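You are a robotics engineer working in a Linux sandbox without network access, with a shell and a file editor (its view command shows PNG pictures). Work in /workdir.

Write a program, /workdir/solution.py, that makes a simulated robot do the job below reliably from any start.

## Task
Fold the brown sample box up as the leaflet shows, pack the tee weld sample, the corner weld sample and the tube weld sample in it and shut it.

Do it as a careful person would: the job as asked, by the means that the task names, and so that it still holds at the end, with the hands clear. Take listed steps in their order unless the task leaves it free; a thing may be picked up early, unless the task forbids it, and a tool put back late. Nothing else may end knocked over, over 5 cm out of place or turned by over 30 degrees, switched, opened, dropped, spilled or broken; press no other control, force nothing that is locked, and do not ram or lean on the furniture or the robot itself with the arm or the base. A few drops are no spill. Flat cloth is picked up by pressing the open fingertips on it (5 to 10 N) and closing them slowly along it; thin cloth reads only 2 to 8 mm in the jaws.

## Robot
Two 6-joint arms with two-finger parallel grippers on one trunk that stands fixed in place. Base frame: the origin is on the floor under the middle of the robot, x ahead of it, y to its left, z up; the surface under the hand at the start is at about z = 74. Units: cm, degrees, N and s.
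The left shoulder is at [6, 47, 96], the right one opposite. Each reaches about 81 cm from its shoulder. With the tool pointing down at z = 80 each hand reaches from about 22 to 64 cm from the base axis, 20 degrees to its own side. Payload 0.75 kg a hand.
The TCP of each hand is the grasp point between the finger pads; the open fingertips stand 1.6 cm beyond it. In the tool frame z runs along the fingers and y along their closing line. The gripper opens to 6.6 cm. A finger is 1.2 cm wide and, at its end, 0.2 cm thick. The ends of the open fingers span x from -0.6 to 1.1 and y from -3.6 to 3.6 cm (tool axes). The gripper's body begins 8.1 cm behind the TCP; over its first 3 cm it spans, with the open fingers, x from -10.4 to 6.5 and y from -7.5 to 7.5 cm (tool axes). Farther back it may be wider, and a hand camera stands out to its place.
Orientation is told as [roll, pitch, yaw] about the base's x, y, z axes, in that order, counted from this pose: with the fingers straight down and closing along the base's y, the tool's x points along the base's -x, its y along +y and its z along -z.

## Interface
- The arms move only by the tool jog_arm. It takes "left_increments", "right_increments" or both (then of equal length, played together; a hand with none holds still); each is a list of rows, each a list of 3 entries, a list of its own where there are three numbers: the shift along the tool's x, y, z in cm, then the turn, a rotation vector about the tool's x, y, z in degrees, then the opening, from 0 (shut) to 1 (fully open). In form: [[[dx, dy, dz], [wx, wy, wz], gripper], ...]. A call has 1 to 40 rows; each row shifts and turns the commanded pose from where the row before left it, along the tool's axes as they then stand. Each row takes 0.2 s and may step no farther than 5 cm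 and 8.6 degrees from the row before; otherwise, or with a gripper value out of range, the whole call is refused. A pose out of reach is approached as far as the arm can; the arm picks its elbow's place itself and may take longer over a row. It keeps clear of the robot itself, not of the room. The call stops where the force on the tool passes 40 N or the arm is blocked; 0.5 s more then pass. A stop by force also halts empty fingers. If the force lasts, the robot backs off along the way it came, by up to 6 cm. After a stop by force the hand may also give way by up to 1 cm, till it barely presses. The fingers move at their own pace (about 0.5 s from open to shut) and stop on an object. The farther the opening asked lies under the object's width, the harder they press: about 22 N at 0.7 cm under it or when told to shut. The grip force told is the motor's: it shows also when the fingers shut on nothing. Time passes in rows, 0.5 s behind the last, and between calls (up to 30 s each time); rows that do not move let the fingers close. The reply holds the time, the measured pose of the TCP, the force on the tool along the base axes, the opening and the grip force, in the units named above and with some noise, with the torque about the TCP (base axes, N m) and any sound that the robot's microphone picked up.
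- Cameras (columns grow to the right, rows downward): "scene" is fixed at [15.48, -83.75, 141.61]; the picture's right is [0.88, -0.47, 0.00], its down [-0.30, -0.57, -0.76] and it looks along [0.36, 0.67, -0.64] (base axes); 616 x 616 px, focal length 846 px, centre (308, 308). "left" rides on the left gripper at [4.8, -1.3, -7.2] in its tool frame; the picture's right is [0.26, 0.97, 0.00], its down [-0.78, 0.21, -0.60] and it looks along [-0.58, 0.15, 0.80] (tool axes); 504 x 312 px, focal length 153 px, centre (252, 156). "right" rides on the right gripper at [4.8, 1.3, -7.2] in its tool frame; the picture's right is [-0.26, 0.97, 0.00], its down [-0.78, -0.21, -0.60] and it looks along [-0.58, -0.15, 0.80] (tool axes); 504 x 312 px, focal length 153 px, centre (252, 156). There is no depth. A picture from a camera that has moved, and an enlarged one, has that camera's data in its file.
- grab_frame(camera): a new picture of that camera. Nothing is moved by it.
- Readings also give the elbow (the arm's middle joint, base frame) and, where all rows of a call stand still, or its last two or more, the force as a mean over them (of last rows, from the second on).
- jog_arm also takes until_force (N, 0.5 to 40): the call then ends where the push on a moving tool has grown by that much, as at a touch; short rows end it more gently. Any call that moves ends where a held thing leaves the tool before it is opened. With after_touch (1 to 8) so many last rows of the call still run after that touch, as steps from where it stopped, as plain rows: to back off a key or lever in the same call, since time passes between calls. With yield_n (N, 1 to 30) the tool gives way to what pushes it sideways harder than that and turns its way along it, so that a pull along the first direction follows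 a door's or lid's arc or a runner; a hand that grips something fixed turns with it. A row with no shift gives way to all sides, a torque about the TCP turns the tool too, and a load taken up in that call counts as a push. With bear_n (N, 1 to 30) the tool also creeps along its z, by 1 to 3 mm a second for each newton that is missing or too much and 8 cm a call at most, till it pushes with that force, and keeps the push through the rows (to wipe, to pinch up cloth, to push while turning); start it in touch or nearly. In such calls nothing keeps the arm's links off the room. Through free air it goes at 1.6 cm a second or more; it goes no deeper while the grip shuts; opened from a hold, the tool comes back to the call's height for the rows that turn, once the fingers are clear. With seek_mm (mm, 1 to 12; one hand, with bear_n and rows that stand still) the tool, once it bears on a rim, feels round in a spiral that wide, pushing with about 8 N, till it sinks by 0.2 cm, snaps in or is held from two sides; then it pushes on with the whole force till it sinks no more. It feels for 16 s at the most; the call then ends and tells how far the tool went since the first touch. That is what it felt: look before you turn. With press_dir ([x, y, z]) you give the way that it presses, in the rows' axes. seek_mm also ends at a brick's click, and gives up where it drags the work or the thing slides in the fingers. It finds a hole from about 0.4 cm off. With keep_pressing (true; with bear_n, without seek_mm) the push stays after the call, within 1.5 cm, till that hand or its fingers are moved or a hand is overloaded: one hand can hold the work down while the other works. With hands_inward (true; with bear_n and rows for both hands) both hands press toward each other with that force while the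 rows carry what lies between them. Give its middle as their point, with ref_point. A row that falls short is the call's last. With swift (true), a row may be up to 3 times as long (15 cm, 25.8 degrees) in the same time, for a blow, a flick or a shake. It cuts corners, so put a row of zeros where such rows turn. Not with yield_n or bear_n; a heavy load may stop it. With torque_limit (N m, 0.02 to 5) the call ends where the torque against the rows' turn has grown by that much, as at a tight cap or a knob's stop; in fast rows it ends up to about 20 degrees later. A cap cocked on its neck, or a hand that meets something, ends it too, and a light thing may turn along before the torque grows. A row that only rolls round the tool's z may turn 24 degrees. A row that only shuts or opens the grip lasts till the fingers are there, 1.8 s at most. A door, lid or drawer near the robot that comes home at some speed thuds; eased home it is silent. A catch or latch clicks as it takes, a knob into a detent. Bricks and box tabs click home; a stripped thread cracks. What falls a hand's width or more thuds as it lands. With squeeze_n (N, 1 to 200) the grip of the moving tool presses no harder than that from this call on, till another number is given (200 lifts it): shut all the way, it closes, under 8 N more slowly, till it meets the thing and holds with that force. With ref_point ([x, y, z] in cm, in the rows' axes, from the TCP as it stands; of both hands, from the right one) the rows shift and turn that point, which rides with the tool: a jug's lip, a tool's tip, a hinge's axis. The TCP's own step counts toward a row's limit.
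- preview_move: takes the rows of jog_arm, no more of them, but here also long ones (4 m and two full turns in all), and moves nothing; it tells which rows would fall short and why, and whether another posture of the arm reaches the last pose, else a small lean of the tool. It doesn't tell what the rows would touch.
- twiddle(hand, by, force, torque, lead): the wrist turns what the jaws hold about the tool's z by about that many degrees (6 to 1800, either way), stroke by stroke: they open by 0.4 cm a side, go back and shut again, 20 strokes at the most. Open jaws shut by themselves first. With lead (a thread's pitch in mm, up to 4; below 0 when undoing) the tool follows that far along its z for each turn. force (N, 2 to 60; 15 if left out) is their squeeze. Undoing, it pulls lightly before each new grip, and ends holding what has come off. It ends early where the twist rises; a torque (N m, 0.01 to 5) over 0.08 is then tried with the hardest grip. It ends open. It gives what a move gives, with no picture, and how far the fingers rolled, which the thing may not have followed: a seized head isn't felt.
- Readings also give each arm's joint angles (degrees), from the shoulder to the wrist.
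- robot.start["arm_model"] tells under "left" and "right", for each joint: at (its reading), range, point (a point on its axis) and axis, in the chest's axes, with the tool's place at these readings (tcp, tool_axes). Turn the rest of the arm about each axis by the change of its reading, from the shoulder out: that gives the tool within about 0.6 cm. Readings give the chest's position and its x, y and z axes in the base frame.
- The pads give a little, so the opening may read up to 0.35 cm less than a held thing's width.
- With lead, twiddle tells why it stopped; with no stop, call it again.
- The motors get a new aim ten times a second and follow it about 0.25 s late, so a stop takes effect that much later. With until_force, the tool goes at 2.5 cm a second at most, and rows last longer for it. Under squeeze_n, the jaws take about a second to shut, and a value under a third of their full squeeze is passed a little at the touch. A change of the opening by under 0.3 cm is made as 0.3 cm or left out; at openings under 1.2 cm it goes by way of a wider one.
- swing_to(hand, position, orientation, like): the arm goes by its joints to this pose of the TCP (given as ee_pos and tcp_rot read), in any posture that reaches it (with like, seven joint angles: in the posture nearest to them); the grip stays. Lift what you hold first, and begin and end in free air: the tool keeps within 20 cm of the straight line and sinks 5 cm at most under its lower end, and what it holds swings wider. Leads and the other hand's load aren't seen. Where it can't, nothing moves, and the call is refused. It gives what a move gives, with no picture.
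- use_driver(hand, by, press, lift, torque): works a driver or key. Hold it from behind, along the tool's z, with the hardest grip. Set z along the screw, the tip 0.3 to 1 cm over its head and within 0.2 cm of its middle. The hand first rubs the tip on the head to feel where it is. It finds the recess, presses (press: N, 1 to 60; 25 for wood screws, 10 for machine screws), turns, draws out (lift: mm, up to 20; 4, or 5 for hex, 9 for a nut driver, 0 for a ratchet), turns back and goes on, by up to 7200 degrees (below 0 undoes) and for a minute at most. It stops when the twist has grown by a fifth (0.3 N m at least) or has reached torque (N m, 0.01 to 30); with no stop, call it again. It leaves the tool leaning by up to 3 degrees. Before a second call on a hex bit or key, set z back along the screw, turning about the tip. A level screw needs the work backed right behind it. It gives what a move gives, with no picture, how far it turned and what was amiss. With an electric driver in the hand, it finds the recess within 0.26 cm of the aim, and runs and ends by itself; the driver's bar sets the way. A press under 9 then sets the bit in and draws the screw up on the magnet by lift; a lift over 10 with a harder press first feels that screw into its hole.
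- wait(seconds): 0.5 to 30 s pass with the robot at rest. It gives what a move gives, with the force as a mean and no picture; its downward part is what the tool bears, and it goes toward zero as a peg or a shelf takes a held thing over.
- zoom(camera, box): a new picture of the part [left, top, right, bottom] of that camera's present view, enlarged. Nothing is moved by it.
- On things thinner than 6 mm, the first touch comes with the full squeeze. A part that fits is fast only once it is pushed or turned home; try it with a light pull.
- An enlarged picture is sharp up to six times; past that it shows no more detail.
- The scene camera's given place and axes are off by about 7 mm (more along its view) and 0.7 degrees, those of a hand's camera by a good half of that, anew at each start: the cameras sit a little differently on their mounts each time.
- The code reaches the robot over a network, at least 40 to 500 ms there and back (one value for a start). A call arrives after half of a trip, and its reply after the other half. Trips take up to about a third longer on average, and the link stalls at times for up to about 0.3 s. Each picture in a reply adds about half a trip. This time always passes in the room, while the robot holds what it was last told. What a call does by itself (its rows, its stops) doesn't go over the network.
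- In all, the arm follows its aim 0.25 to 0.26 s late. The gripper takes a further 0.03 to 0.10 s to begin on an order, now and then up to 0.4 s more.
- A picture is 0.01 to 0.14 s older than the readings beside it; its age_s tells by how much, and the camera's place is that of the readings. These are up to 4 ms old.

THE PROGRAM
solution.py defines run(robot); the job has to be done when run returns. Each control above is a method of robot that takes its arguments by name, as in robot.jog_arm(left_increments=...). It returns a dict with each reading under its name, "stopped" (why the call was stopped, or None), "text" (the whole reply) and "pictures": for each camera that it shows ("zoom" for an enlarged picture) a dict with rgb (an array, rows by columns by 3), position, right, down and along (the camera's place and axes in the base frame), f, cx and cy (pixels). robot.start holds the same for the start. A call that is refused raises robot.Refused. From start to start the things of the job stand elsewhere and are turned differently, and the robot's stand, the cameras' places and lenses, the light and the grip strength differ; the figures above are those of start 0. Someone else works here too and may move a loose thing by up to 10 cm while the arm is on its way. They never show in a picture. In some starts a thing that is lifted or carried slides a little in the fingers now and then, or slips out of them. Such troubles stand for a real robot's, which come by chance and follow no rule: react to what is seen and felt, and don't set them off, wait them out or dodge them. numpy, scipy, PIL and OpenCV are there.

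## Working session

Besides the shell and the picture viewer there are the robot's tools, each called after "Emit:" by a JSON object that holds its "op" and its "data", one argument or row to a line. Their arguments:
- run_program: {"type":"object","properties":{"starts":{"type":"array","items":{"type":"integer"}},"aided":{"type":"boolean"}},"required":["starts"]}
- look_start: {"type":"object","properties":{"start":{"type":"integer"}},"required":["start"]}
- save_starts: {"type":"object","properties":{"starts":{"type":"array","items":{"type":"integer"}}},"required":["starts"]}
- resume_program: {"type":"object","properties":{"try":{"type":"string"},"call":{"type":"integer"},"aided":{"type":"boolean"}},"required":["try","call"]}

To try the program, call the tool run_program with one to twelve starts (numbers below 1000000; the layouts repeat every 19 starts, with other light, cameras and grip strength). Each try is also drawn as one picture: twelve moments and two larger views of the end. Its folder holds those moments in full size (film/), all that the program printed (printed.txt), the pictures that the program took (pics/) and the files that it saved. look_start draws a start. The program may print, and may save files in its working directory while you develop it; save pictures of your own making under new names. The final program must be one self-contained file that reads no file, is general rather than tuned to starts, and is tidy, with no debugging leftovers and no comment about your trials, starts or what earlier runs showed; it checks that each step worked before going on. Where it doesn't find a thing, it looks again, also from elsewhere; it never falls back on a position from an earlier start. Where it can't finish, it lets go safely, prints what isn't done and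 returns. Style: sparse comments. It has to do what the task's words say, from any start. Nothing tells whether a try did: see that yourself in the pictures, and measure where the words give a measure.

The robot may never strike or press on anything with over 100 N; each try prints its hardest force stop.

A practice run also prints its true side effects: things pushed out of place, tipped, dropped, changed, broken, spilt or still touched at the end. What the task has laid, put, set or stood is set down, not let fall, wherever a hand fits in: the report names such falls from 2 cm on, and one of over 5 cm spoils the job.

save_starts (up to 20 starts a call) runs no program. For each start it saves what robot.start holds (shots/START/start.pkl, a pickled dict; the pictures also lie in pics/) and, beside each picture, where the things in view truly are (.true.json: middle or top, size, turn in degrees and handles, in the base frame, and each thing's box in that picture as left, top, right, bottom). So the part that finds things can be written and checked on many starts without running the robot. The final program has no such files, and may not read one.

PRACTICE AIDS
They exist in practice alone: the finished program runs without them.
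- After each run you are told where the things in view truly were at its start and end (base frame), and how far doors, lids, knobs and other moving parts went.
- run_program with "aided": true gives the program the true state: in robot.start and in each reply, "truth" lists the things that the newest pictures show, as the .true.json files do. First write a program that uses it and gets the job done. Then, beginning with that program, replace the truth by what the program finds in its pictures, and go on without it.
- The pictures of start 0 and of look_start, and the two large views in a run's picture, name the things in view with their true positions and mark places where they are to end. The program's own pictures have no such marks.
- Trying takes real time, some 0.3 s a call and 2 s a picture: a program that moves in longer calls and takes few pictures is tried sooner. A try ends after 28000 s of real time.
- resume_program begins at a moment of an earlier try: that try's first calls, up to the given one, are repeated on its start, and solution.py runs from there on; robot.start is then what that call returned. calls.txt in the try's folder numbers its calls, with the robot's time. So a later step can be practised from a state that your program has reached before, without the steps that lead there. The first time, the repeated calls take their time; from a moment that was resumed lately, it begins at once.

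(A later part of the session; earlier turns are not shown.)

```bash
cd /workdir && cat src/a_math.py src/b_arm.py src/c_box.py
```

```text
import re
from functools import partial
from itertools import product

import numpy as np
import cv2
from scipy.ndimage import map_coordinates
from scipy.optimize import least_squares
from scipy.spatial import ConvexHull
from scipy.spatial.transform import Rotation

HANDS = ('left', 'right')
UP = np.array([0., 0., 1.])


def vec(*a):
    return np.array(a, float)


def unit(v):
    v = np.asarray(v, float)
    return v / np.linalg.norm(v)


def sin(deg):
    return np.sin(np.radians(deg))


def cos(deg):
    return np.cos(np.radians(deg))


def turn(deg):
    return cv2.Rodrigues(np.radians(np.asarray(deg, float)))[0]


def turn_of(R):
    return np.degrees(Rotation.from_matrix(R).as_rotvec())


def wrap(deg):
    return (deg + 180) % 360 - 180


def about(axis, deg):
    i, j, c, s = (axis + 1) % 3, (axis + 2) % 3, cos(deg), sin(deg)
    R = np.zeros(np.shape(deg) + (3, 3))
    R[..., axis, axis], R[..., i, i], R[..., j, j], R[..., j, i], R[..., i, j] = 1, c, c, s, -s
    return R


rx, ry, rz = (partial(about, axis) for axis in range(3))


def bearing(deg):
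    return vec(cos(deg), sin(deg), 0)


def length(v):
    return np.linalg.norm(v, axis=-1)


def axes(z, y):
    z = unit(z)
    y = unit(y - z * np.dot(y, z))
    return np.stack([np.cross(y, z), y, z], 1)


class Trouble(Exception):
    pass


# ---------------------------------------------------------------- arms

DOWN = np.diag([-1., 1., -1.])
UPPER, UPPER_BEND, FORE, WRIST = 30.59, 11.23, 30.0, 19.98
TIP = vec(0.45, 0, 1.61)
SPAN = 6.6
FRICTION = vec(0.28, 0.7, 0.55, 0.1, 0.13, 0.24)
STIFFNESS = vec(43, 265, 227, 10, 37, 10.4)
LIMITS = np.array([[-170, 170], [-100, 68], [25, 174], [-170, 170], [12, 123], [-171, 171]])
FINGER_BALLS = np.array([(0, 0, -1.2, 0.8), (0, 0.2, -3.2, 1.5), (-0.2, 0.6, -6.2, 2.5)])
HAND_BALLS = np.r_[FINGER_BALLS, FINGER_BALLS * [1, -1, 1, 1],
                   [(-0.45, 0, -11.7, 3.8), (-0.45, 4.8, -11.7, 3.3), (-0.45, -4.8, -11.7, 3.3), (4.5, 0, -9.4, 2.0),
                    (-8.7, 0, -13.2, 3.2), (-4.5, 0, -15, 2.5), (-0.45, 0, -17, 3.6), (-0.45, 0, -21.6, 3.6)]]
JAW_SHIFTS = np.outer(np.repeat([1, -1, 0], [3, 3, 8]), (0, SPAN / 2, 0))


class Arm:
    """Kinematics and state of one arm. Poses are those of the middle of the fingertips."""

    def __init__(self, name, reading):
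        self.name = name
        self.side = 1 if name == 'left' else -1
        self.shoulder = np.add(reading['chest position'], reading['arm_model'][name]['point'][1])
        self.offset, self.mount, self.drift = np.zeros((3, 6))
        self.read(reading)
        picture, (p, R) = reading['pictures'][name], self.told
        self.camera = ((picture['position'] - p) @ R - TIP, R.T @ np.stack([picture[k] for k in ('right', 'down', 'along')], 1))
        self.grip = min(1., self.gap / SPAN)
        self.resume()

    def read(self, r):
        a, s = r[self.name + '_joint angles'], -self.side
        rough = vec(s * a[0], a[1], a[3], s * a[4], a[5], s * a[6])
        R = Rotation.from_euler('xyz', r[self.name + '_tcp_rot'], degrees=True).as_matrix() @ DOWN
        self.told = (vec(*r[self.name + '_ee_pos']), R)
        fine = self.ik(self.told[0] + R @ TIP, R, rough)
        self.q = fine if fine is not None and np.abs(fine - rough).max() < 0.4 else rough
        self.gap = r[self.name + '_finger_gap']
        self.force = vec(*r[self.name + '_wrist_force'])

    def chain(self, q):
        q = np.moveaxis(q, -1, 0)
        A = rz(q[0])
        elbow = self.shoulder + (A @ ry(q[1] + UPPER_BEND))[..., 2] * UPPER
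        F = A @ ry(q[1] + q[2] - 90)
        return elbow, elbow + F[..., 0] * FORE, F @ rx(q[3]) @ ry(q[4]) @ rx(q[5]) @ ry(90)

    def fk(self, q):
        _, wrist, R = self.chain(q)
        return wrist + R @ (TIP + [0, 0, WRIST]), R

    def pose(self):
        return self.fk(self.q + self.offset)

    def solve(self, p, R):
        """The joint angles for poses, with the wrist bent the usual way; NaN where out of reach."""
        d = p - R @ (TIP + [0, 0, WRIST]) - self.shoulder
        far = np.where((length(d) > 8) & (length(d) < UPPER + FORE - 0.1), length(d), np.nan)
        waist = np.degrees(np.arctan2(d[..., 1], d[..., 0]))
        upper = np.degrees(np.arctan2(length(d[..., :2]), d[..., 2]) - np.arccos((UPPER**2 + far**2 - FORE**2) / (2 * UPPER * far)))
        bend = 180 - np.degrees(np.arccos((UPPER**2 + FORE**2 - far**2) / (2 * UPPER * FORE)))
        M = (rz(waist) @ ry(upper + bend - 90)).swapaxes(-1, -2) @ R @ ry(-90)
        wrist = np.arctan2(M[..., 1, 0], -M[..., 2, 0]), np.arccos(M[..., 0, 0].clip(-1, 1)), np.arctan2(M[..., 0, 1], M[..., 0, 2])
        return np.stack([waist, upper - UPPER_BEND, bend + UPPER_BEND, *np.degrees(wrist)], -1)

    def ik(self, p, R, near):
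        """The joint angles for a pose that lie nearest to the given ones, or None."""
        q = self.solve(p, R)
        options = [near + wrap(o - near) for o in (q, q * [1, 1, 1, 1, -1, 1] + [0, 0, 0, 180, 0, 180])]
        return None if np.isnan(q).any() else min(options, key=lambda o: np.abs(o - near).sum())

    def ease(self, q):
        """How many degrees postures stay away from the joints' ends and from a stretched arm or wrist."""
        return np.nan_to_num(np.minimum(q - LIMITS[:, 0], LIMITS[:, 1] - q).min(-1), nan=-99)

    def balls(self, q, grip):
        elbow, wrist, R = (a[..., None, :] if i < 2 else a for i, a in enumerate(self.chain(q)))
        hand = HAND_BALLS[:, :3] + np.multiply.outer(grip, JAW_SHIFTS) + TIP + [0, 0, WRIST]
        centres = np.concatenate([wrist + hand @ R.swapaxes(-1, -2), wrist + (elbow - wrist) * vec(0.25, 0.5, 0.75, 1)[:, None]], -2)
        return np.concatenate([centres, np.ones_like(centres[..., :1]) * np.r_[HAND_BALLS[:, 3], [4.5] * 4][:, None]], -1)

    def commanded(self, q, push):
        bend = self.give(q, push) * (length(push) > 4)[..., None] if push.any() else 0
        return q - self.offset + bend + [0, -1, -0.5, 0, 0, 0]

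    def bodies(self, q, grip, push=np.zeros(3)):
        """The arm's balls where it truly is, and where its command puts it for the robot's own guard."""
        return np.stack([self.balls(q, grip), self.balls(self.commanded(q, push), grip)], -3)

    def give(self, q, push):
        """How far the joints yield when the fingertips push with this force."""
        tips = self.fk(q[..., None, :] + 0.01 * np.eye(7, 6))[0]
        levers = (tips[..., :6, :] - tips[..., 6:, :]) / np.radians(0.01) / 100
        return np.degrees((levers * push[..., None, :]).sum(-1) / STIFFNESS)

    def trail(self, q):
        """How far the command has to lead the joints, for their weight and for their friction on the present heading."""
        elbow, wrist, R = self.chain(q)
        load = (1.5 * (elbow - self.shoulder) + wrist - elbow + 5 * R[:, 2]) @ rz(q[0])[:, 0] / 40 - 1.37
        sag = vec(0, -1.15 - 0.7 * load, -0.45, np.cross(R[:, 2], UP) @ (wrist - elbow) / 21, 0, 0)
        return sag + self.drift + (FRICTION + vec(0, 0.5 * load, 0, 0, 0, 0)) * self.heading

    def orders(self, path, gently=False):
        """The poses to command for a path, with the joints' sag, friction and give made up for."""
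        q, out = self.q, []
        for p, R, grip, push in path:
            want = self.ik(p, R, q + self.offset)
            bend = self.give(want, push) if push.any() else np.zeros(6)
            want = want - self.offset
            drive = want - q + (bend - self.bend) * (np.abs(want - q) < 0.03) * ((FRICTION < 0.3) | (np.linalg.norm(push) > 8))
            swing = 0.25 if gently else 2
            self.heading = np.clip(self.heading + np.clip(drive / 0.06, -swing, swing), -1, 1)
            q, self.bend, self.push, self.goal, self.grip = want, bend, push, (p, R), grip
            P, Q = self.fk(q + bend + self.trail(q))
            out.append((P - Q @ TIP, Q, grip))
        return out

    def rows(self, orders):
        out = []
        for P, Q, grip in orders:
            p, R = self.cmd
            out.append([(R.T @ (P - p)).tolist(), turn_of(R.T @ Q).tolist(), float(grip)])
            self.cmd = (P, Q)
        return out

    def resume(self):
        self.cmd, self.goal, self.heading = self.told, self.pose(), np.zeros(6)
        self.push, self.bend = np.zeros(3), np.zeros(6)

    def lag(self):
        q = self.ik(self.cmd[0] + self.cmd[1] @ TIP, self.cmd[1], self.q)
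        return np.zeros(6) if q is None else q - self.q

    def learn_sag(self, before):
        moved = (np.abs(self.q - before) > 1.0) & (np.abs(self.heading) > 0.99)
        self.drift = self.drift + 0.4 * moved * np.clip(self.lag() - self.trail(self.q), -1, 1)


class Rig:
    def __init__(self, robot):
        self.robot = robot
        self.arms = {h: Arm(h, robot.start) for h in HANDS}
        self.reply, self.heard, self.carrying, self.adrift = robot.start, '', None, False

    def __getitem__(self, hand):
        return self.arms[hand]

    def take(self, reply):
        self.reply = reply
        self.heard += ' '.join(re.findall(r'heard:(.*)', reply['text']))
        for arm in self.arms.values():
            arm.read(reply)

    def move(self, ways, step=1.5, spin=6., free=False, rest=0, **options):
        """Moves the hands together through their waypoints (p, R, opening, push); None keeps a value."""
        last = {h: (*self[h].goal, self[h].grip, self[h].push) for h in ways}
        paths = {h: [] for h in ways}
        for k in range(max(map(len, ways.values()))):
            ends, n = {}, 1
            for h, way in ways.items():
                point = tuple(way[k]) if k < len(way) else ()
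                ends[h] = [old if new is None else new for old, new in zip(last[h], (point + (None,) * 4))]
                n = max(n, int(np.ceil(max(np.linalg.norm(ends[h][0] - last[h][0]) / step,
                                           np.linalg.norm(turn_of(last[h][1].T @ ends[h][1])) / spin,
                                           np.linalg.norm(ends[h][3] - last[h][3]) / 3))))
            for h, (P, Q, G, F) in ends.items():
                p, R, g, f = last[h]
                w = turn_of(R.T @ Q)
                paths[h] += [(p + (P - p) * t, R @ turn(w * t), g + (G - g) * t, f + (F - f) * t)
                             for t in np.arange(1, n + 1) / n]
                last[h] = (P, Q, G, F)
        return self.play({h: path + path[-1:] * rest for h, path in paths.items()}, free, **options)

    def play(self, paths, free=False, gently=False, **options):
        before = {h: self[h].q for h in paths}
        if any(np.isnan(self[h].solve(*map(np.array, list(zip(*path))[:2]))).any() for h, path in paths.items()):
            raise Trouble('a hand cannot reach that far')
        orders = {h: self[h].orders(path, gently) for h, path in paths.items()}
        while any(orders.values()):
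            standing = {h: (*self[h].cmd, self[h].grip) for h in HANDS}
            try:
                self.take(self.robot.jog_arm(**{h + '_increments': self[h].rows(todo[:40]) for h, todo in orders.items()}, **options))
            except self.robot.Refused as refusal:
                for h in HANDS:
                    self[h].cmd, self[h].goal = standing[h][:2], self[h].pose()
                raise Trouble('a move was refused: %s' % refusal)
            stop = self.reply['stopped']
            if stop and 'left the tool' in stop and not self.carrying:
                orders = self.catch_up(orders, standing, int(re.search(r'row (\d+)', stop).group(1)) - 1)
            elif stop or 'out of reach' in self.reply['text']:
                for arm in self.arms.values():
                    arm.resume()
                self.adrift = not stop
                raise Trouble('a hand was stopped: %s' % (stop or 'out of reach'))
            else:
                orders = {h: todo[40:] for h, todo in orders.items()}
        for h in paths if free else ():
            self[h].learn_sag(before[h])

    def catch_up(self, orders, standing, done):
        """The orders left after a stop, which has set both commands to the measured poses."""
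        count = len(next(iter(orders.values()))) - done
        rest = {h: orders[h][done:] if h in orders else [standing[h]] * count for h in HANDS}
        for h, todo in rest.items():
            (p, R), (P, Q, grip) = self[h].told, todo[0]
            self[h].cmd = (p, R)
            todo[:0] = [(p + (P - p) * t, R @ turn(turn_of(R.T @ Q) * t), grip) for t in (0.25, 0.5, 0.75)]
        return rest

    def restate(self):
        """Gives the commanded poses anew, which are not known after a move has fallen short."""
        for h, arm in self.arms.items():
            turned = Rotation.from_matrix(arm.cmd[1] @ DOWN).as_euler('xyz', degrees=True)
            try:
                self.take(self.robot.swing_to(hand=h, position=arm.cmd[0].tolist(), orientation=turned.tolist(), like=list(self.reply[h + '_joint angles'])))
            except self.robot.Refused:
                return
        self.adrift = False

    def wait(self, seconds):
        self.take(self.robot.wait(seconds=seconds))


# ---------------------------------------------------------------- the box

TABLE = 74.0
HALF_CARD = 0.15
SIDE_X, SIDE_END, EAR_Y, WALL_Y, HEIGHT = 9.15, 13.05, 5.32, 5.65, 3.91
TOP_Y, INNER_Y, INNER_END = 9.56, 10.24, 13.81
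WING_X, WING_END, FLAP_Y, FLAP_END = 8.77, 11.83, 19.87, 22.9
MIDDLE = vec(0, 4, 0)


def mirrored(half):
    return half + [(-x, y) for x, y in half[::-1]]


def blank_panels():
    """Per panel: parent, direction away from its crease, the crease's distance, outline on the flat blank."""
    panels = {
        'base': (None, (0, -1), -WALL_Y, mirrored([(SIDE_X, -WALL_Y), (SIDE_X, WALL_Y)])),
        'front': ('base', (0, -1), WALL_Y, mirrored([(9.27, -TOP_Y), (9.27, -6.18), (SIDE_X, -WALL_Y)])),
        'top': ('front', (0, -1), TOP_Y, mirrored([(8.85, -INNER_Y), (8.85, -TOP_Y)])),
        'inner': ('top', (0, -1), INNER_Y, mirrored([(8.56, -INNER_END), (8.85, -INNER_Y)])),
        'back': (None, (0, 1), WALL_Y, mirrored([(SIDE_X, WALL_Y), (SIDE_X, TOP_Y)])),
        'lid': ('back', (0, 1), TOP_Y, mirrored([(WING_X, TOP_Y), (WING_X, FLAP_Y)])),
        'flap': ('lid', (0, 1), FLAP_Y, mirrored([(8.2, FLAP_Y), (7.08, FLAP_END)]))}
    for s in (1, -1):
        for name, parent, away, crease, outline in (
                ('side', 'base', (s, 0), SIDE_X, [(SIDE_X, -5.33), (SIDE_END, -5.33), (SIDE_END, 5.33), (SIDE_X, 5.33)]),
                ('front ear', ('side', s), (0, -1), EAR_Y,
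                 [(9.47, -10.27), (11.82, -10.27), (12.85, -8.28), (12.85, -EAR_Y), (9.47, -EAR_Y)]),
                ('back ear', ('side', s), (0, 1), EAR_Y, [(9.48, EAR_Y), (12.85, EAR_Y), (12.85, 7.95), (11.87, 9.9), (9.48, 9.9)]),
                ('tab', 'inner', None, 0, [(3.46, -14.11), (6.57, -14.11), (6.75, -INNER_END), (3.29, -INNER_END)]),
                ('wing', 'lid', (s, 0), WING_X, [(WING_X, 10.15), (9.35, 10.3), (9.97, 10.71), (10.61, 11.42), (11.23, 12.32),
                                                 (WING_END, 13.56), (WING_END, 17.94), (WING_X, 19.13)])):
            panels[name, s] = (parent, away, crease, [(s * x, y) for x, y in outline][::s])
    return panels


class Panel:
    def __init__(self, parent, away, crease, outline):
        self.parent, self.away = parent, away and vec(*away, 0)
        self.pivot = away and self.away * crease + UP * HALF_CARD
        self.corners = np.c_[outline, np.full(len(outline), HALF_CARD)]
        sides = np.roll(self.corners, -1, 0) - self.corners
        self.normals = np.array([unit(np.cross(d, UP)) for d in sides])
        counts = (np.linalg.norm(sides, axis=1) / 0.4).astype(int)
        self.rim = np.array([a + d * (i + 0.5) / n for a, d, n in zip(self.corners, sides, counts) for i in range(n)])
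        self.rim_normals = np.repeat(self.normals, counts, 0)
        middle = self.corners.mean(0)
        self.spots = np.r_[self.rim[::4], (self.rim[::10] + middle) / 2, [middle]]

    def holds(self, points):
        return (points @ self.normals.T < (self.corners * self.normals).sum(1)).all(-1)


PANELS = {name: Panel(*data) for name, data in blank_panels().items()}
CREASES = [name for name, panel in PANELS.items() if panel.away is not None]


class Box:
    """Place (x, y, yaw) and crease angles. Its own axes: X along the long side, Y towards the lid.
    The angles of the base and the back wall both count from the table, about the crease between them."""

    def __init__(self, place, angles=()):
        self.place = np.array(place, float)
        self.angles = {**dict.fromkeys(CREASES, 0.), **dict(angles)}
        self.origin, self.axes = vec(*self.place[:2], TABLE), rz(self.place[2])

    def bent(self, angles):
        return Box(self.place, {**self.angles, **angles})

    def world(self, p):
        return self.origin + np.asarray(p, float) @ self.axes.T

    def spots(self):
        return np.concatenate([PANELS[name].spots @ R.T + t for name, (R, t) in self.frames().items()])

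    def off(self, place):
        """How far the box is from a place, with three degrees counting as a centimetre."""
        return max(length(self.place[:2] - place[:2]), abs(wrap(self.place[2] - place[2])) / 3)

    def towards(self, place, share):
        """The box part of the way to a place, turning about the middle of the blank."""
        a, b = self.world(MIDDLE), Box(place).world(MIDDLE)
        return centred(a + (b - a) * share, self.place[2] + wrap(place[2] - self.place[2]) * share).bent(self.angles)

    def local(self, p):
        return (np.asarray(p, float) - self.origin) @ self.axes

    def frames(self):
        frames = {None: (self.axes, self.origin)}
        for name, panel in PANELS.items():
            R, t = frames[panel.parent]
            if self.angles.get(name):
                Q = turn(np.cross(panel.away, UP) * self.angles[name])
                R, t = R @ Q, t + R @ (panel.pivot - Q @ panel.pivot)
            frames[name] = (R, t)
        del frames[None]
        return frames


def centred(middle, yaw):
    return Box((*(middle - rz(yaw) @ MIDDLE)[:2], yaw))


def card_depth(frames, eye, rays):
    """How far along each ray the nearest panel lies."""
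    depth = np.full(len(rays), np.inf)
    for name, (R, t) in frames.items():
        o, d = (eye - t) @ R, rays @ R
        far = (HALF_CARD - o[2]) / np.where(np.abs(d[:, 2]) < 1e-6, 1e-6, d[:, 2])
        depth = np.where((far > 0) & (far < depth) & PANELS[name].holds(o + d * far[:, None]), far, depth)
    return depth
```

```bash
cd /workdir && cat src/d_sight.py
```

```text
# ---------------------------------------------------------------- pictures

FINGER_EDGES = [[(0.96, 3.27, 1.61), (1.52, 4.31, -1.)], [(0.96, 3.27, 1.61), (-0.06, 3.27, 1.61)],
                [(-0.06, 3.27, 1.61), (-0.96, 3.51, -1.)]]


def sample(image, uv, order=1):
    return map_coordinates(image, [uv[..., 1] - 0.5, uv[..., 0] - 0.5], order=order)


class View:
    """A picture, sorted into card and table, with the pose that its camera is believed to have."""

    def __init__(self, picture, arm=None):
        self.f, self.centre, self.arm = picture['f'], vec(picture['cx'], picture['cy']), arm
        self.eye = vec(*picture['position'])
        self.axes = np.stack([picture['right'], picture['down'], picture['along']], 1)
        self.given = (self.eye, self.axes)
        if arm:
            p, R = arm.told
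            self.q, self.gap = arm.q, arm.gap
            self.given = ((self.eye - p) @ R - TIP, R.T @ self.axes)
        self.rgb = picture['rgb'].astype(np.float32)
        r, g, b = cv2.split(cv2.GaussianBlur(self.rgb, (0, 0), 0.7))
        total = r + g + b + 1
        self.card = (r - b > 0.1 * total) & (r > g) & (g > b) & (r > 45)
        self.table = (g - r > 0.06 * total) & (b - r > 0.05 * total) & (total > 90)
        self.brown = self.card & (r - b > 0.15 * total)
        self.paper = (r >= b - 0.02 * total) & (r - b < 0.12 * total) & (total > 270)
        tints = (((g + b) / 2 - r) / total, self.table), ((r - b) / total, self.card)
        self.ground = np.max([tint / np.median(np.r_[tint[mask], [0.2] * 200]) * 2.5 - 0.9 for tint, mask in tints], 0).clip(0, 1).astype(np.float32)
        self.kind = self.card.astype(np.float32) - self.table
        self.tone = self.rgb[..., 0] - 0.3 * self.rgb[..., 2]

    def pose(self, mount, offset=None):
        eye, axes_ = self.given[0] + mount[:3], turn(mount[3:]) @ self.given[1]
        if self.arm:
            p, R = self.arm.fk(self.q + offset)
            eye, axes_ = p + R @ eye, R @ axes_
        return eye, axes_

    def project(self, points, pose=None):
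        eye, axes_ = pose or (self.eye, self.axes)
        d = (points - eye) @ axes_
        return self.centre + self.f * d[..., :2] / np.maximum(d[..., 2:], 0.01)

    def rays(self, uv):
        return np.c_[(uv - self.centre) / self.f, np.ones(len(uv))] @ self.axes.T

    def shows(self, uv, margin=0):
        return ((uv > margin) & (uv < vec(*self.card.shape[::-1]) - margin)).all(-1)

    def agreement(self, frames):
        """How many more pixels show card than table where the panels would be."""
        mask = np.zeros(self.kind.shape, np.uint8)
        for name, (R, t) in frames.items():
            corners = PANELS[name].corners @ R.T + t
            if ((corners - self.eye) @ self.axes[:, 2]).min() > 1:
                cv2.fillConvexPoly(mask, self.project(corners).astype(np.int32), 1)
        return self.kind[mask > 0].sum()

    def outline(self, frames):
        """Rim points that should stand out against the table: panel index, flat point, pixel and outward normal."""
        index, flat, here, beside, out = [], [], [], [], []
        for i, (name, (R, t)) in enumerate(frames.items()):
            rim, normals = PANELS[name].rim, PANELS[name].rim_normals
            along = np.cross(UP, normals)
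            away = np.cross(along, rim - (self.eye - t) @ R)
            away *= np.sign((away * normals).sum(1))[:, None]
            points = rim + np.outer(np.sign(away[:, 2]), UP * HALF_CARD)
            index += [i] * len(rim)
            flat.append(points)
            for store, p in ((here, points), (beside, points + 0.01 * along), (out, points + 1e-3 * away)):
                store.append(self.project(p @ R.T + t))
        index, flat, uv = np.array(index), np.concatenate(flat), np.concatenate(here)
        n = (np.concatenate(beside) - uv)[:, ::-1] * [1, -1]
        n *= (np.sign((n * (np.concatenate(out) - uv)).sum(1)) / (np.linalg.norm(n, axis=1) + 1e-9))[:, None]
        keep = self.shows(uv, 4)
        for step in (0.5, 3.5):
            keep[keep] = np.isinf(card_depth(frames, self.eye, self.rays(uv[keep] + step * n[keep])))
        return index[keep], flat[keep], uv[keep], n[keep]

    def edges(self, uv, n, reach):
        """The nearest step from card to table along each normal: how far off, and whether there is one."""
        s = np.arange(-reach - 3, reach + 3.1, 0.5)
        line = uv[:, None] + n[:, None] * s[:, None]
        kind, tone = sample(self.kind, line, 0), sample(self.tone, line)
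        drop = np.maximum(tone[:, 5:-7] - tone[:, 7:-5], 0) * (kind[:, 1:-11] > 0) * (kind[:, 11:-1] < 0)
        s = s[6:-6]
        nearest = s[np.where(drop > 4, np.abs(s), np.inf).argmin(1)]
        drop = drop * (np.abs(s - nearest[:, None]) < 3.1)
        weight = np.maximum(drop - 0.6 * drop.max(1, initial=0)[:, None], 0)
        return weight @ s / (weight.sum(1) + 1e-9), drop.max(1, initial=0) > 4


def align(views, model, spread, reaches):
    """Fits model(x) -> (box, camera poses) to the outlines. Gives x, its covariance, and outline points matched and missed."""
    x, spread = np.zeros(len(spread)), np.array(spread, float)
    for reach in reaches:
        box, poses = model(x)
        frames, pairs = box.frames(), []
        for view, pose in zip(views, poses):
            view.eye, view.axes = pose
            index, flat, uv, n = view.outline(frames)
            off, found = view.edges(uv, n, reach)
            pairs.append((index[found], flat[found], (uv + n * off[:, None])[found], n[found]))
        scale = max(0.5, reach / 5)

        def misses(x):
            box, poses = model(x)
            R, t = map(np.array, zip(*box.frames().values()))
            return np.concatenate([((view.project(np.einsum('nij,nj->ni', R[index], flat) + t[index], pose) - uv) * n).sum(1)
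                                   for view, pose, (index, flat, uv, n) in zip(views, poses, pairs)])

        for _ in range(3):
            miss = misses(x)
            weight = 1 / (scale**2 + miss**2) / 4
            J = np.array([misses(x + 1e-3 * e) - miss for e in np.eye(len(x))]).T * 1e3
            cover = np.linalg.inv(J.T * weight @ J + np.diag(spread**-2))
            x = x - cover @ (J.T * weight @ miss + x / spread**2)
    box, poses = model(x)
    frames, matched, missed = box.frames(), 0, 0
    for view, pose in zip(views, poses):
        view.eye, view.axes = pose
        _, _, uv, n = view.outline(frames)
        off, found = view.edges(uv, n, 2)
        matched += (found & (np.abs(off) < 1.2)).sum()
        missed += ((sample(view.kind, uv - 3 * n, 0) < 0) | (sample(view.kind, uv + 3 * n, 0) > 0)).sum()
    return x, cover, matched, missed


def place_camera(view, box, shift=2., twist=4., reaches=(40, 25, 15, 8, 4, 2, 2)):
    eye, axes_ = view.eye, view.axes
    return align([view], lambda x: (box, [(eye + x[:3], turn(x[3:]) @ axes_)]), [shift] * 3 + [twist] * 3, reaches)


def place_box(views, box, loose=(), shift=1., reaches=(16, 8, 4, 2, 2)):
    """The box as the views show it; loose tells how many degrees each uncertain crease may be off."""
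    loose, poses = dict(loose), [(view.eye, view.axes) for view in views]

    def model(x):
        return Box(box.place + x[:3], {**box.angles, **{k: box.angles[k] + d for k, d in zip(loose, x[3:])}}), poses

    x, cover, matched, missed = align(views, model, [shift, shift, 4 * shift, *loose.values()], reaches)
    return model(x)[0], matched, missed


def likeliest(views, boxes):
    """The box that covers the card best; the first one unless another is clearly better."""
    scores = np.array([sum(view.agreement(frames) for view in views) for frames in map(Box.frames, boxes)])
    changes = [sum(abs(a - boxes[0].angles[k]) for k, a in box.angles.items()) for box in boxes]
    return boxes[np.argmax(scores - 2 * np.array(changes))]


def search_box(views, box):
    for step, count, twist in ((3, 4, 15), (1, 2, 5)):
        shifts = step * np.arange(-count, count + 1)
        box = likeliest(views, [Box(box.place + d, box.angles) for d in product(shifts, shifts, twist * np.arange(-2, 3))])
    return box


GRID = np.stack(np.meshgrid(np.arange(0, 110, 0.5), np.arange(-75, 75, 0.5), [TABLE], indexing='ij'), -1)[:, :, 0]


def from_above(view, image, height=0.):
    return sample(image.astype(np.float32), view.project(GRID + UP * height))


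def table_sides(views):
    """Unit normals and distances of the lines that bound the table, as far as it has been seen."""
    votes = []
    for view in views:
        tints = view.rgb / (view.rgb.sum(-1, keepdims=True) + 1)
        usual = np.median(np.r_[tints[view.table], [[0.2, 0.4, 0.4]]], 0)
        alike = view.table & (length(tints - usual) < 0.45 * length(usual - 1 / 3))
        unlike = ~view.table & ~view.card & (view.rgb.sum(-1) > 200)
        near = length(GRID - view.eye) < 3.5 * (view.eye[2] - TABLE)
        votes.append([from_above(view, kind) * near for kind in (alike, unlike)])
    alike, unlike = np.sum(votes, 0)
    seen = cv2.morphologyEx(((alike > 1.5) & (alike > unlike)).astype(np.uint8), cv2.MORPH_OPEN, np.ones((5, 5)))
    _, labels, stats, _ = cv2.connectedComponentsWithStats(seen)
    return ConvexHull(GRID[(seen > 0) & (stats[labels, cv2.CC_STAT_AREA] > 400)][:, :2]).equations


def blank_guesses(views):
    """The likeliest place of the flat blank, and the likeliest with the lid the other way."""
    seen = sum(from_above(view, view.kind) for view in views)
    seen = np.pad(np.clip(seen, -1, 1), 54)
    cells = np.stack(np.meshgrid(*[np.arange(-54, 55) / 2] * 2, [0.], indexing='ij'), -1)[:, :, 0]
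    guesses = []
    for yaw in range(0, 360, 4):
        shape = sum(panel.holds(cells @ rz(yaw)) for panel in PANELS.values()).clip(0, 1).astype(np.float32)
        score = cv2.matchTemplate(seen, 2 * shape - cv2.dilate(shape, np.ones((11, 11))), cv2.TM_CCORR)
        guesses.append((score.max(), *GRID[np.unravel_index(score.argmax(), score.shape)][:2], wrap(yaw)))
    best = max(guesses)
    return [Box(g[1:]) for g in (best, max(g for g in guesses if abs(wrap(g[3] - best[3])) > 120))]


def find_leaflet(views):
    """Balls that cover the leaflet's board, known by its two large drawings and its foot on the table."""
    across = np.arange(-20.5, 21, 0.5)
    drawn = (np.abs(across + 9.7) < 5) | (np.abs(across - 10.4) < 5)
    rows = [('table', 0, -1.2, across), ('paper', 0, 0.9, across), ('brown', 4, 2.3, across[drawn]), ('paper', 4, 2.3, across[~drawn])]
    maps = [np.pad(np.max([from_above(v, getattr(v, kind), z) for v in views], 0), 44) for kind, z, _, _ in rows]
    best = (0.,)
    for yaw in range(-180, 1, 3):
        score = 1
        for seen, (_, _, back, line) in zip(maps, rows):
            cells = np.round(2 * np.c_[line, np.full(len(line), back)] @ rz(yaw)[:2, :2].T).astype(int) + 44
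            kernel = np.zeros((89, 89), np.float32)
            kernel[tuple(cells.T)] = 1
            score = score * cv2.matchTemplate(seen, kernel / kernel.sum(), cv2.TM_CCORR)
        best = max(best, (score.max(), *GRID[np.unravel_index(score.argmax(), score.shape)], yaw))
    note('leaflet', np.round(best, 2))
    if best[0] < 0.15:
        return np.zeros((0, 4))
    face = np.array([(a, 0.5 * b + 2, 0.866 * b - 1) for a in np.linspace(-19, 19, 11) for b in np.linspace(1, 28, 8)])
    return np.c_[vec(*best[1:4]) + face @ rz(best[4]).T, np.full(len(face), 3.3)]


SAMPLES = {'tee': (3, 2, 0), 'corner': (3, 1.6, 1.45), 'tube': (2, 2, 0)}


def sample_parts(name):
    """The corners of a sample's plate and of its upright part."""
    a, b, y = SAMPLES[name]
    upright = rz(np.arange(0, 360, 20))[..., 0] * 1.3 if name == 'tube' else np.array(list(product((-a, a), (y - 0.15, y + 0.15), [0])))
    return np.array(list(product((-a, a), (-b, b), (0, 0.3)))), np.r_[upright, upright + 2 * UP]


def sample_pattern(eye, name, yaw):
    """Weights, a millimetre apart on the table, that reward table or card round the sample's shape and punish them within."""
    shape = np.zeros((121, 121), np.uint8)
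    for part, value in zip(sample_parts(name), (3, 1)):
        corners = part @ rz(-yaw)
        flat = (eye + (corners - eye) * eye[2] / (eye[2] - corners[:, 2:]))[:, 1::-1]
        cv2.fillConvexPoly(shape, cv2.convexHull(np.round(160 * (flat + 6)).astype(np.int32)), value, shift=4)
    within = cv2.erode(shape, np.ones((3, 3))).astype(np.float32)
    around = (cv2.dilate(shape, np.ones((9, 9))) > 0) & (shape == 0)
    return (around / around.sum() - 2 * within / within.sum()).astype(np.float32)


def fit_sample(views, name, spot):
    """How well a sample matches the views near a spot, near 1 at best, and its place."""
    place, cells = vec(*spot[:2], 0), np.moveaxis(np.mgrid[-80:81, -80:81, :1][..., 0], 0, -1) / 10
    for twists in (np.arange(0, {'tee': 180, 'corner': 360, 'tube': 90}[name], 10), np.arange(-8, 9, 2)):
        origin = vec(*place[:2], TABLE)
        patches = [sample(view.ground, view.project(origin + cells)) for view in views]
        match = np.mean([[cv2.matchTemplate(patch, sample_pattern(view.eye - origin, name, place[2] + twist), cv2.TM_CCORR)
                          for twist in twists] for view, patch in zip(views, patches)], 0)
        k, i, j = np.unravel_index(match.argmax(), match.shape)
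        place = place + (i / 10 - 2, j / 10 - 2, twists[k])
    return match.max(), name, place


def find_samples(views, box, allowed, known):
    """The places of the samples that the views show, within the allowed cells of the grid."""
    radius = length(np.mgrid[-10:11, -10:11].T / 2)
    disc, ring = ((k / k.sum()).astype(np.float32) for k in (radius < 1.6, (radius > 4) & (radius < 5)))
    maps = [from_above(view, view.ground, 0.5) for view in views]
    hints = np.array([(1 - cv2.filter2D(m, -1, disc))**3 * cv2.filter2D(m, -1, ring) for m in maps])
    hint, found, frames = np.sort(hints, 0)[-3:].mean(0) * allowed, {}, box.frames()
    for _ in range(7):
        cell = np.unravel_index(hint.argmax(), hint.shape)
        if hint[cell] < 0.1:
            break
        spot = GRID[cell] + UP
        hint[length(GRID - GRID[cell]) < 3.5] = 0
        clear = [(h, v) for h, v in zip(hints[:, cell[0], cell[1]], views)
                 if v.shows(v.project(spot), 12) and card_depth(frames, v.eye, (spot - v.eye)[None])[0] > 1]
        chosen = [v for _, v in sorted(clear, key=lambda c: -c[0] * c[1].f / length(spot - c[1].eye))[:4]]
        if chosen:
            fits = [fit_sample(chosen, name, spot[:2]) for name in SAMPLES]
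            match, name, place = max(fits, key=lambda f: f[0] + 0.1 * (f[1] in known and length(known[f[1]][:2] - spot[:2]) < 2.5))
            if match > 0.42: note('   sample?', spot[:2], len(chosen), name, place, vec(*[f[0] for f in fits]))
            if match > found.get(name, (0.5,))[0]:
                found[name] = (match, place)
    return {name: place for name, (_, place) in found.items()}


def finger_edges(views):
    """Points on the edges of the open fingers: where they are on the hand, their pixels and normals."""
    view = views[0]
    image = np.median([v.rgb[..., 1] for v in views], 0)
    ends = np.array([np.multiply(edge, [1, s, 1]) - TIP for s in (1, -1) for edge in FINGER_EDGES])
    points = ends[:, :1] + np.linspace(0.2, 0.7, 8)[:, None] * (ends[:, 1:] - ends[:, :1])
    inside = np.repeat([[(0.35, 3.6 * s, 0.3) - TIP] for s in (1, -1)], 3, 0)
    best = None
    for rise in np.arange(-1.2, 1.3, 0.2):
        pose = (view.given[0] + view.given[1][:, 2] * rise, view.given[1])
        uv = view.project(points, pose)
        n = np.array([unit(line[-1] - line[0])[::-1] * [1, -1] for line in uv])[:, None]
        n = n * np.sign(((uv - view.project(inside, pose)) * n).sum(-1))[..., None]
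        shifts = np.stack(np.meshgrid(*[np.arange(-26, 27.)] * 2), -1).reshape(-1, 1, 1, 2)
        score = (sample(image, uv + shifts + 1.5 * n) - sample(image, uv + shifts - 1.5 * n)).clip(-40, 40).mean((1, 2))
        if best is None or score.max() > best[0]:
            best = (score.max(), uv + shifts[score.argmax()], n)
    _, uv, n = best
    s = np.arange(-3, 3.1, 0.25)
    line = sample(image, uv[..., None, :] + n[..., None, :] * s[:, None])
    rise = line[..., 4:] - line[..., :-4]
    weight = np.maximum(rise - 0.6 * rise.max(-1, keepdims=True), 1e-9)
    return points, uv + n * (weight @ s[2:-2] / weight.sum(-1))[..., None], n


def calibrate(arms, sightings, boxes):
    """Joint offsets, camera mounts and the blank's places from (view, covariance, index of the place) sightings."""
    fingers = {h: finger_edges([v for v, _, _ in sightings if v.arm is arms[h] and v.gap > 6.4]) for h in HANDS}
    first = {h: next(v for v, _, _ in sightings if v.arm is arms[h]) for h in HANDS}
    noise = np.diag([0.08] * 3 + [0.2] * 3)**2
    whiten = [np.linalg.cholesky(np.linalg.inv(cover + noise)).T for _, cover, _ in sightings]
    spread = np.tile([2.5] * 6 + [0.5] * 3 + [0.4] * 3, 2)

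    def misses(x):
        own = dict(zip(HANDS, x[:24].reshape(2, 2, 6)))
        out = [x[:24] / spread]
        for (view, _, k), W in zip(sightings, whiten):
            box, (offset, mount) = Box(boxes[k].place + x[24 + 3 * k:27 + 3 * k]), own[view.arm.name]
            eye, axes_ = view.pose(mount, offset)
            out.append(W @ np.r_[boxes[k].world(box.local(eye)) - view.eye, turn_of(boxes[k].axes @ box.axes.T @ axes_ @ view.axes.T)])
        for h, (points, uv, n) in fingers.items():
            view, mount = first[h], own[h][1]
            out.append(((view.project(points, (view.given[0] + mount[:3], turn(mount[3:]) @ view.given[1])) - uv) * n).sum(-1).ravel() / 2)
        return np.concatenate(out)

    fit = least_squares(misses, np.zeros(24 + 3 * len(boxes)), loss='soft_l1', f_scale=1.5)
    for h, (offset, mount) in zip(HANDS, fit.x[:24].reshape(2, 2, 6)):
        arms[h].offset, arms[h].mount = offset, mount
    note('calibrated', fit.cost, 'of', len(fit.fun), fit.x)
    return [Box(box.place + d) for box, d in zip(boxes, fit.x[24:].reshape(-1, 3))]
```

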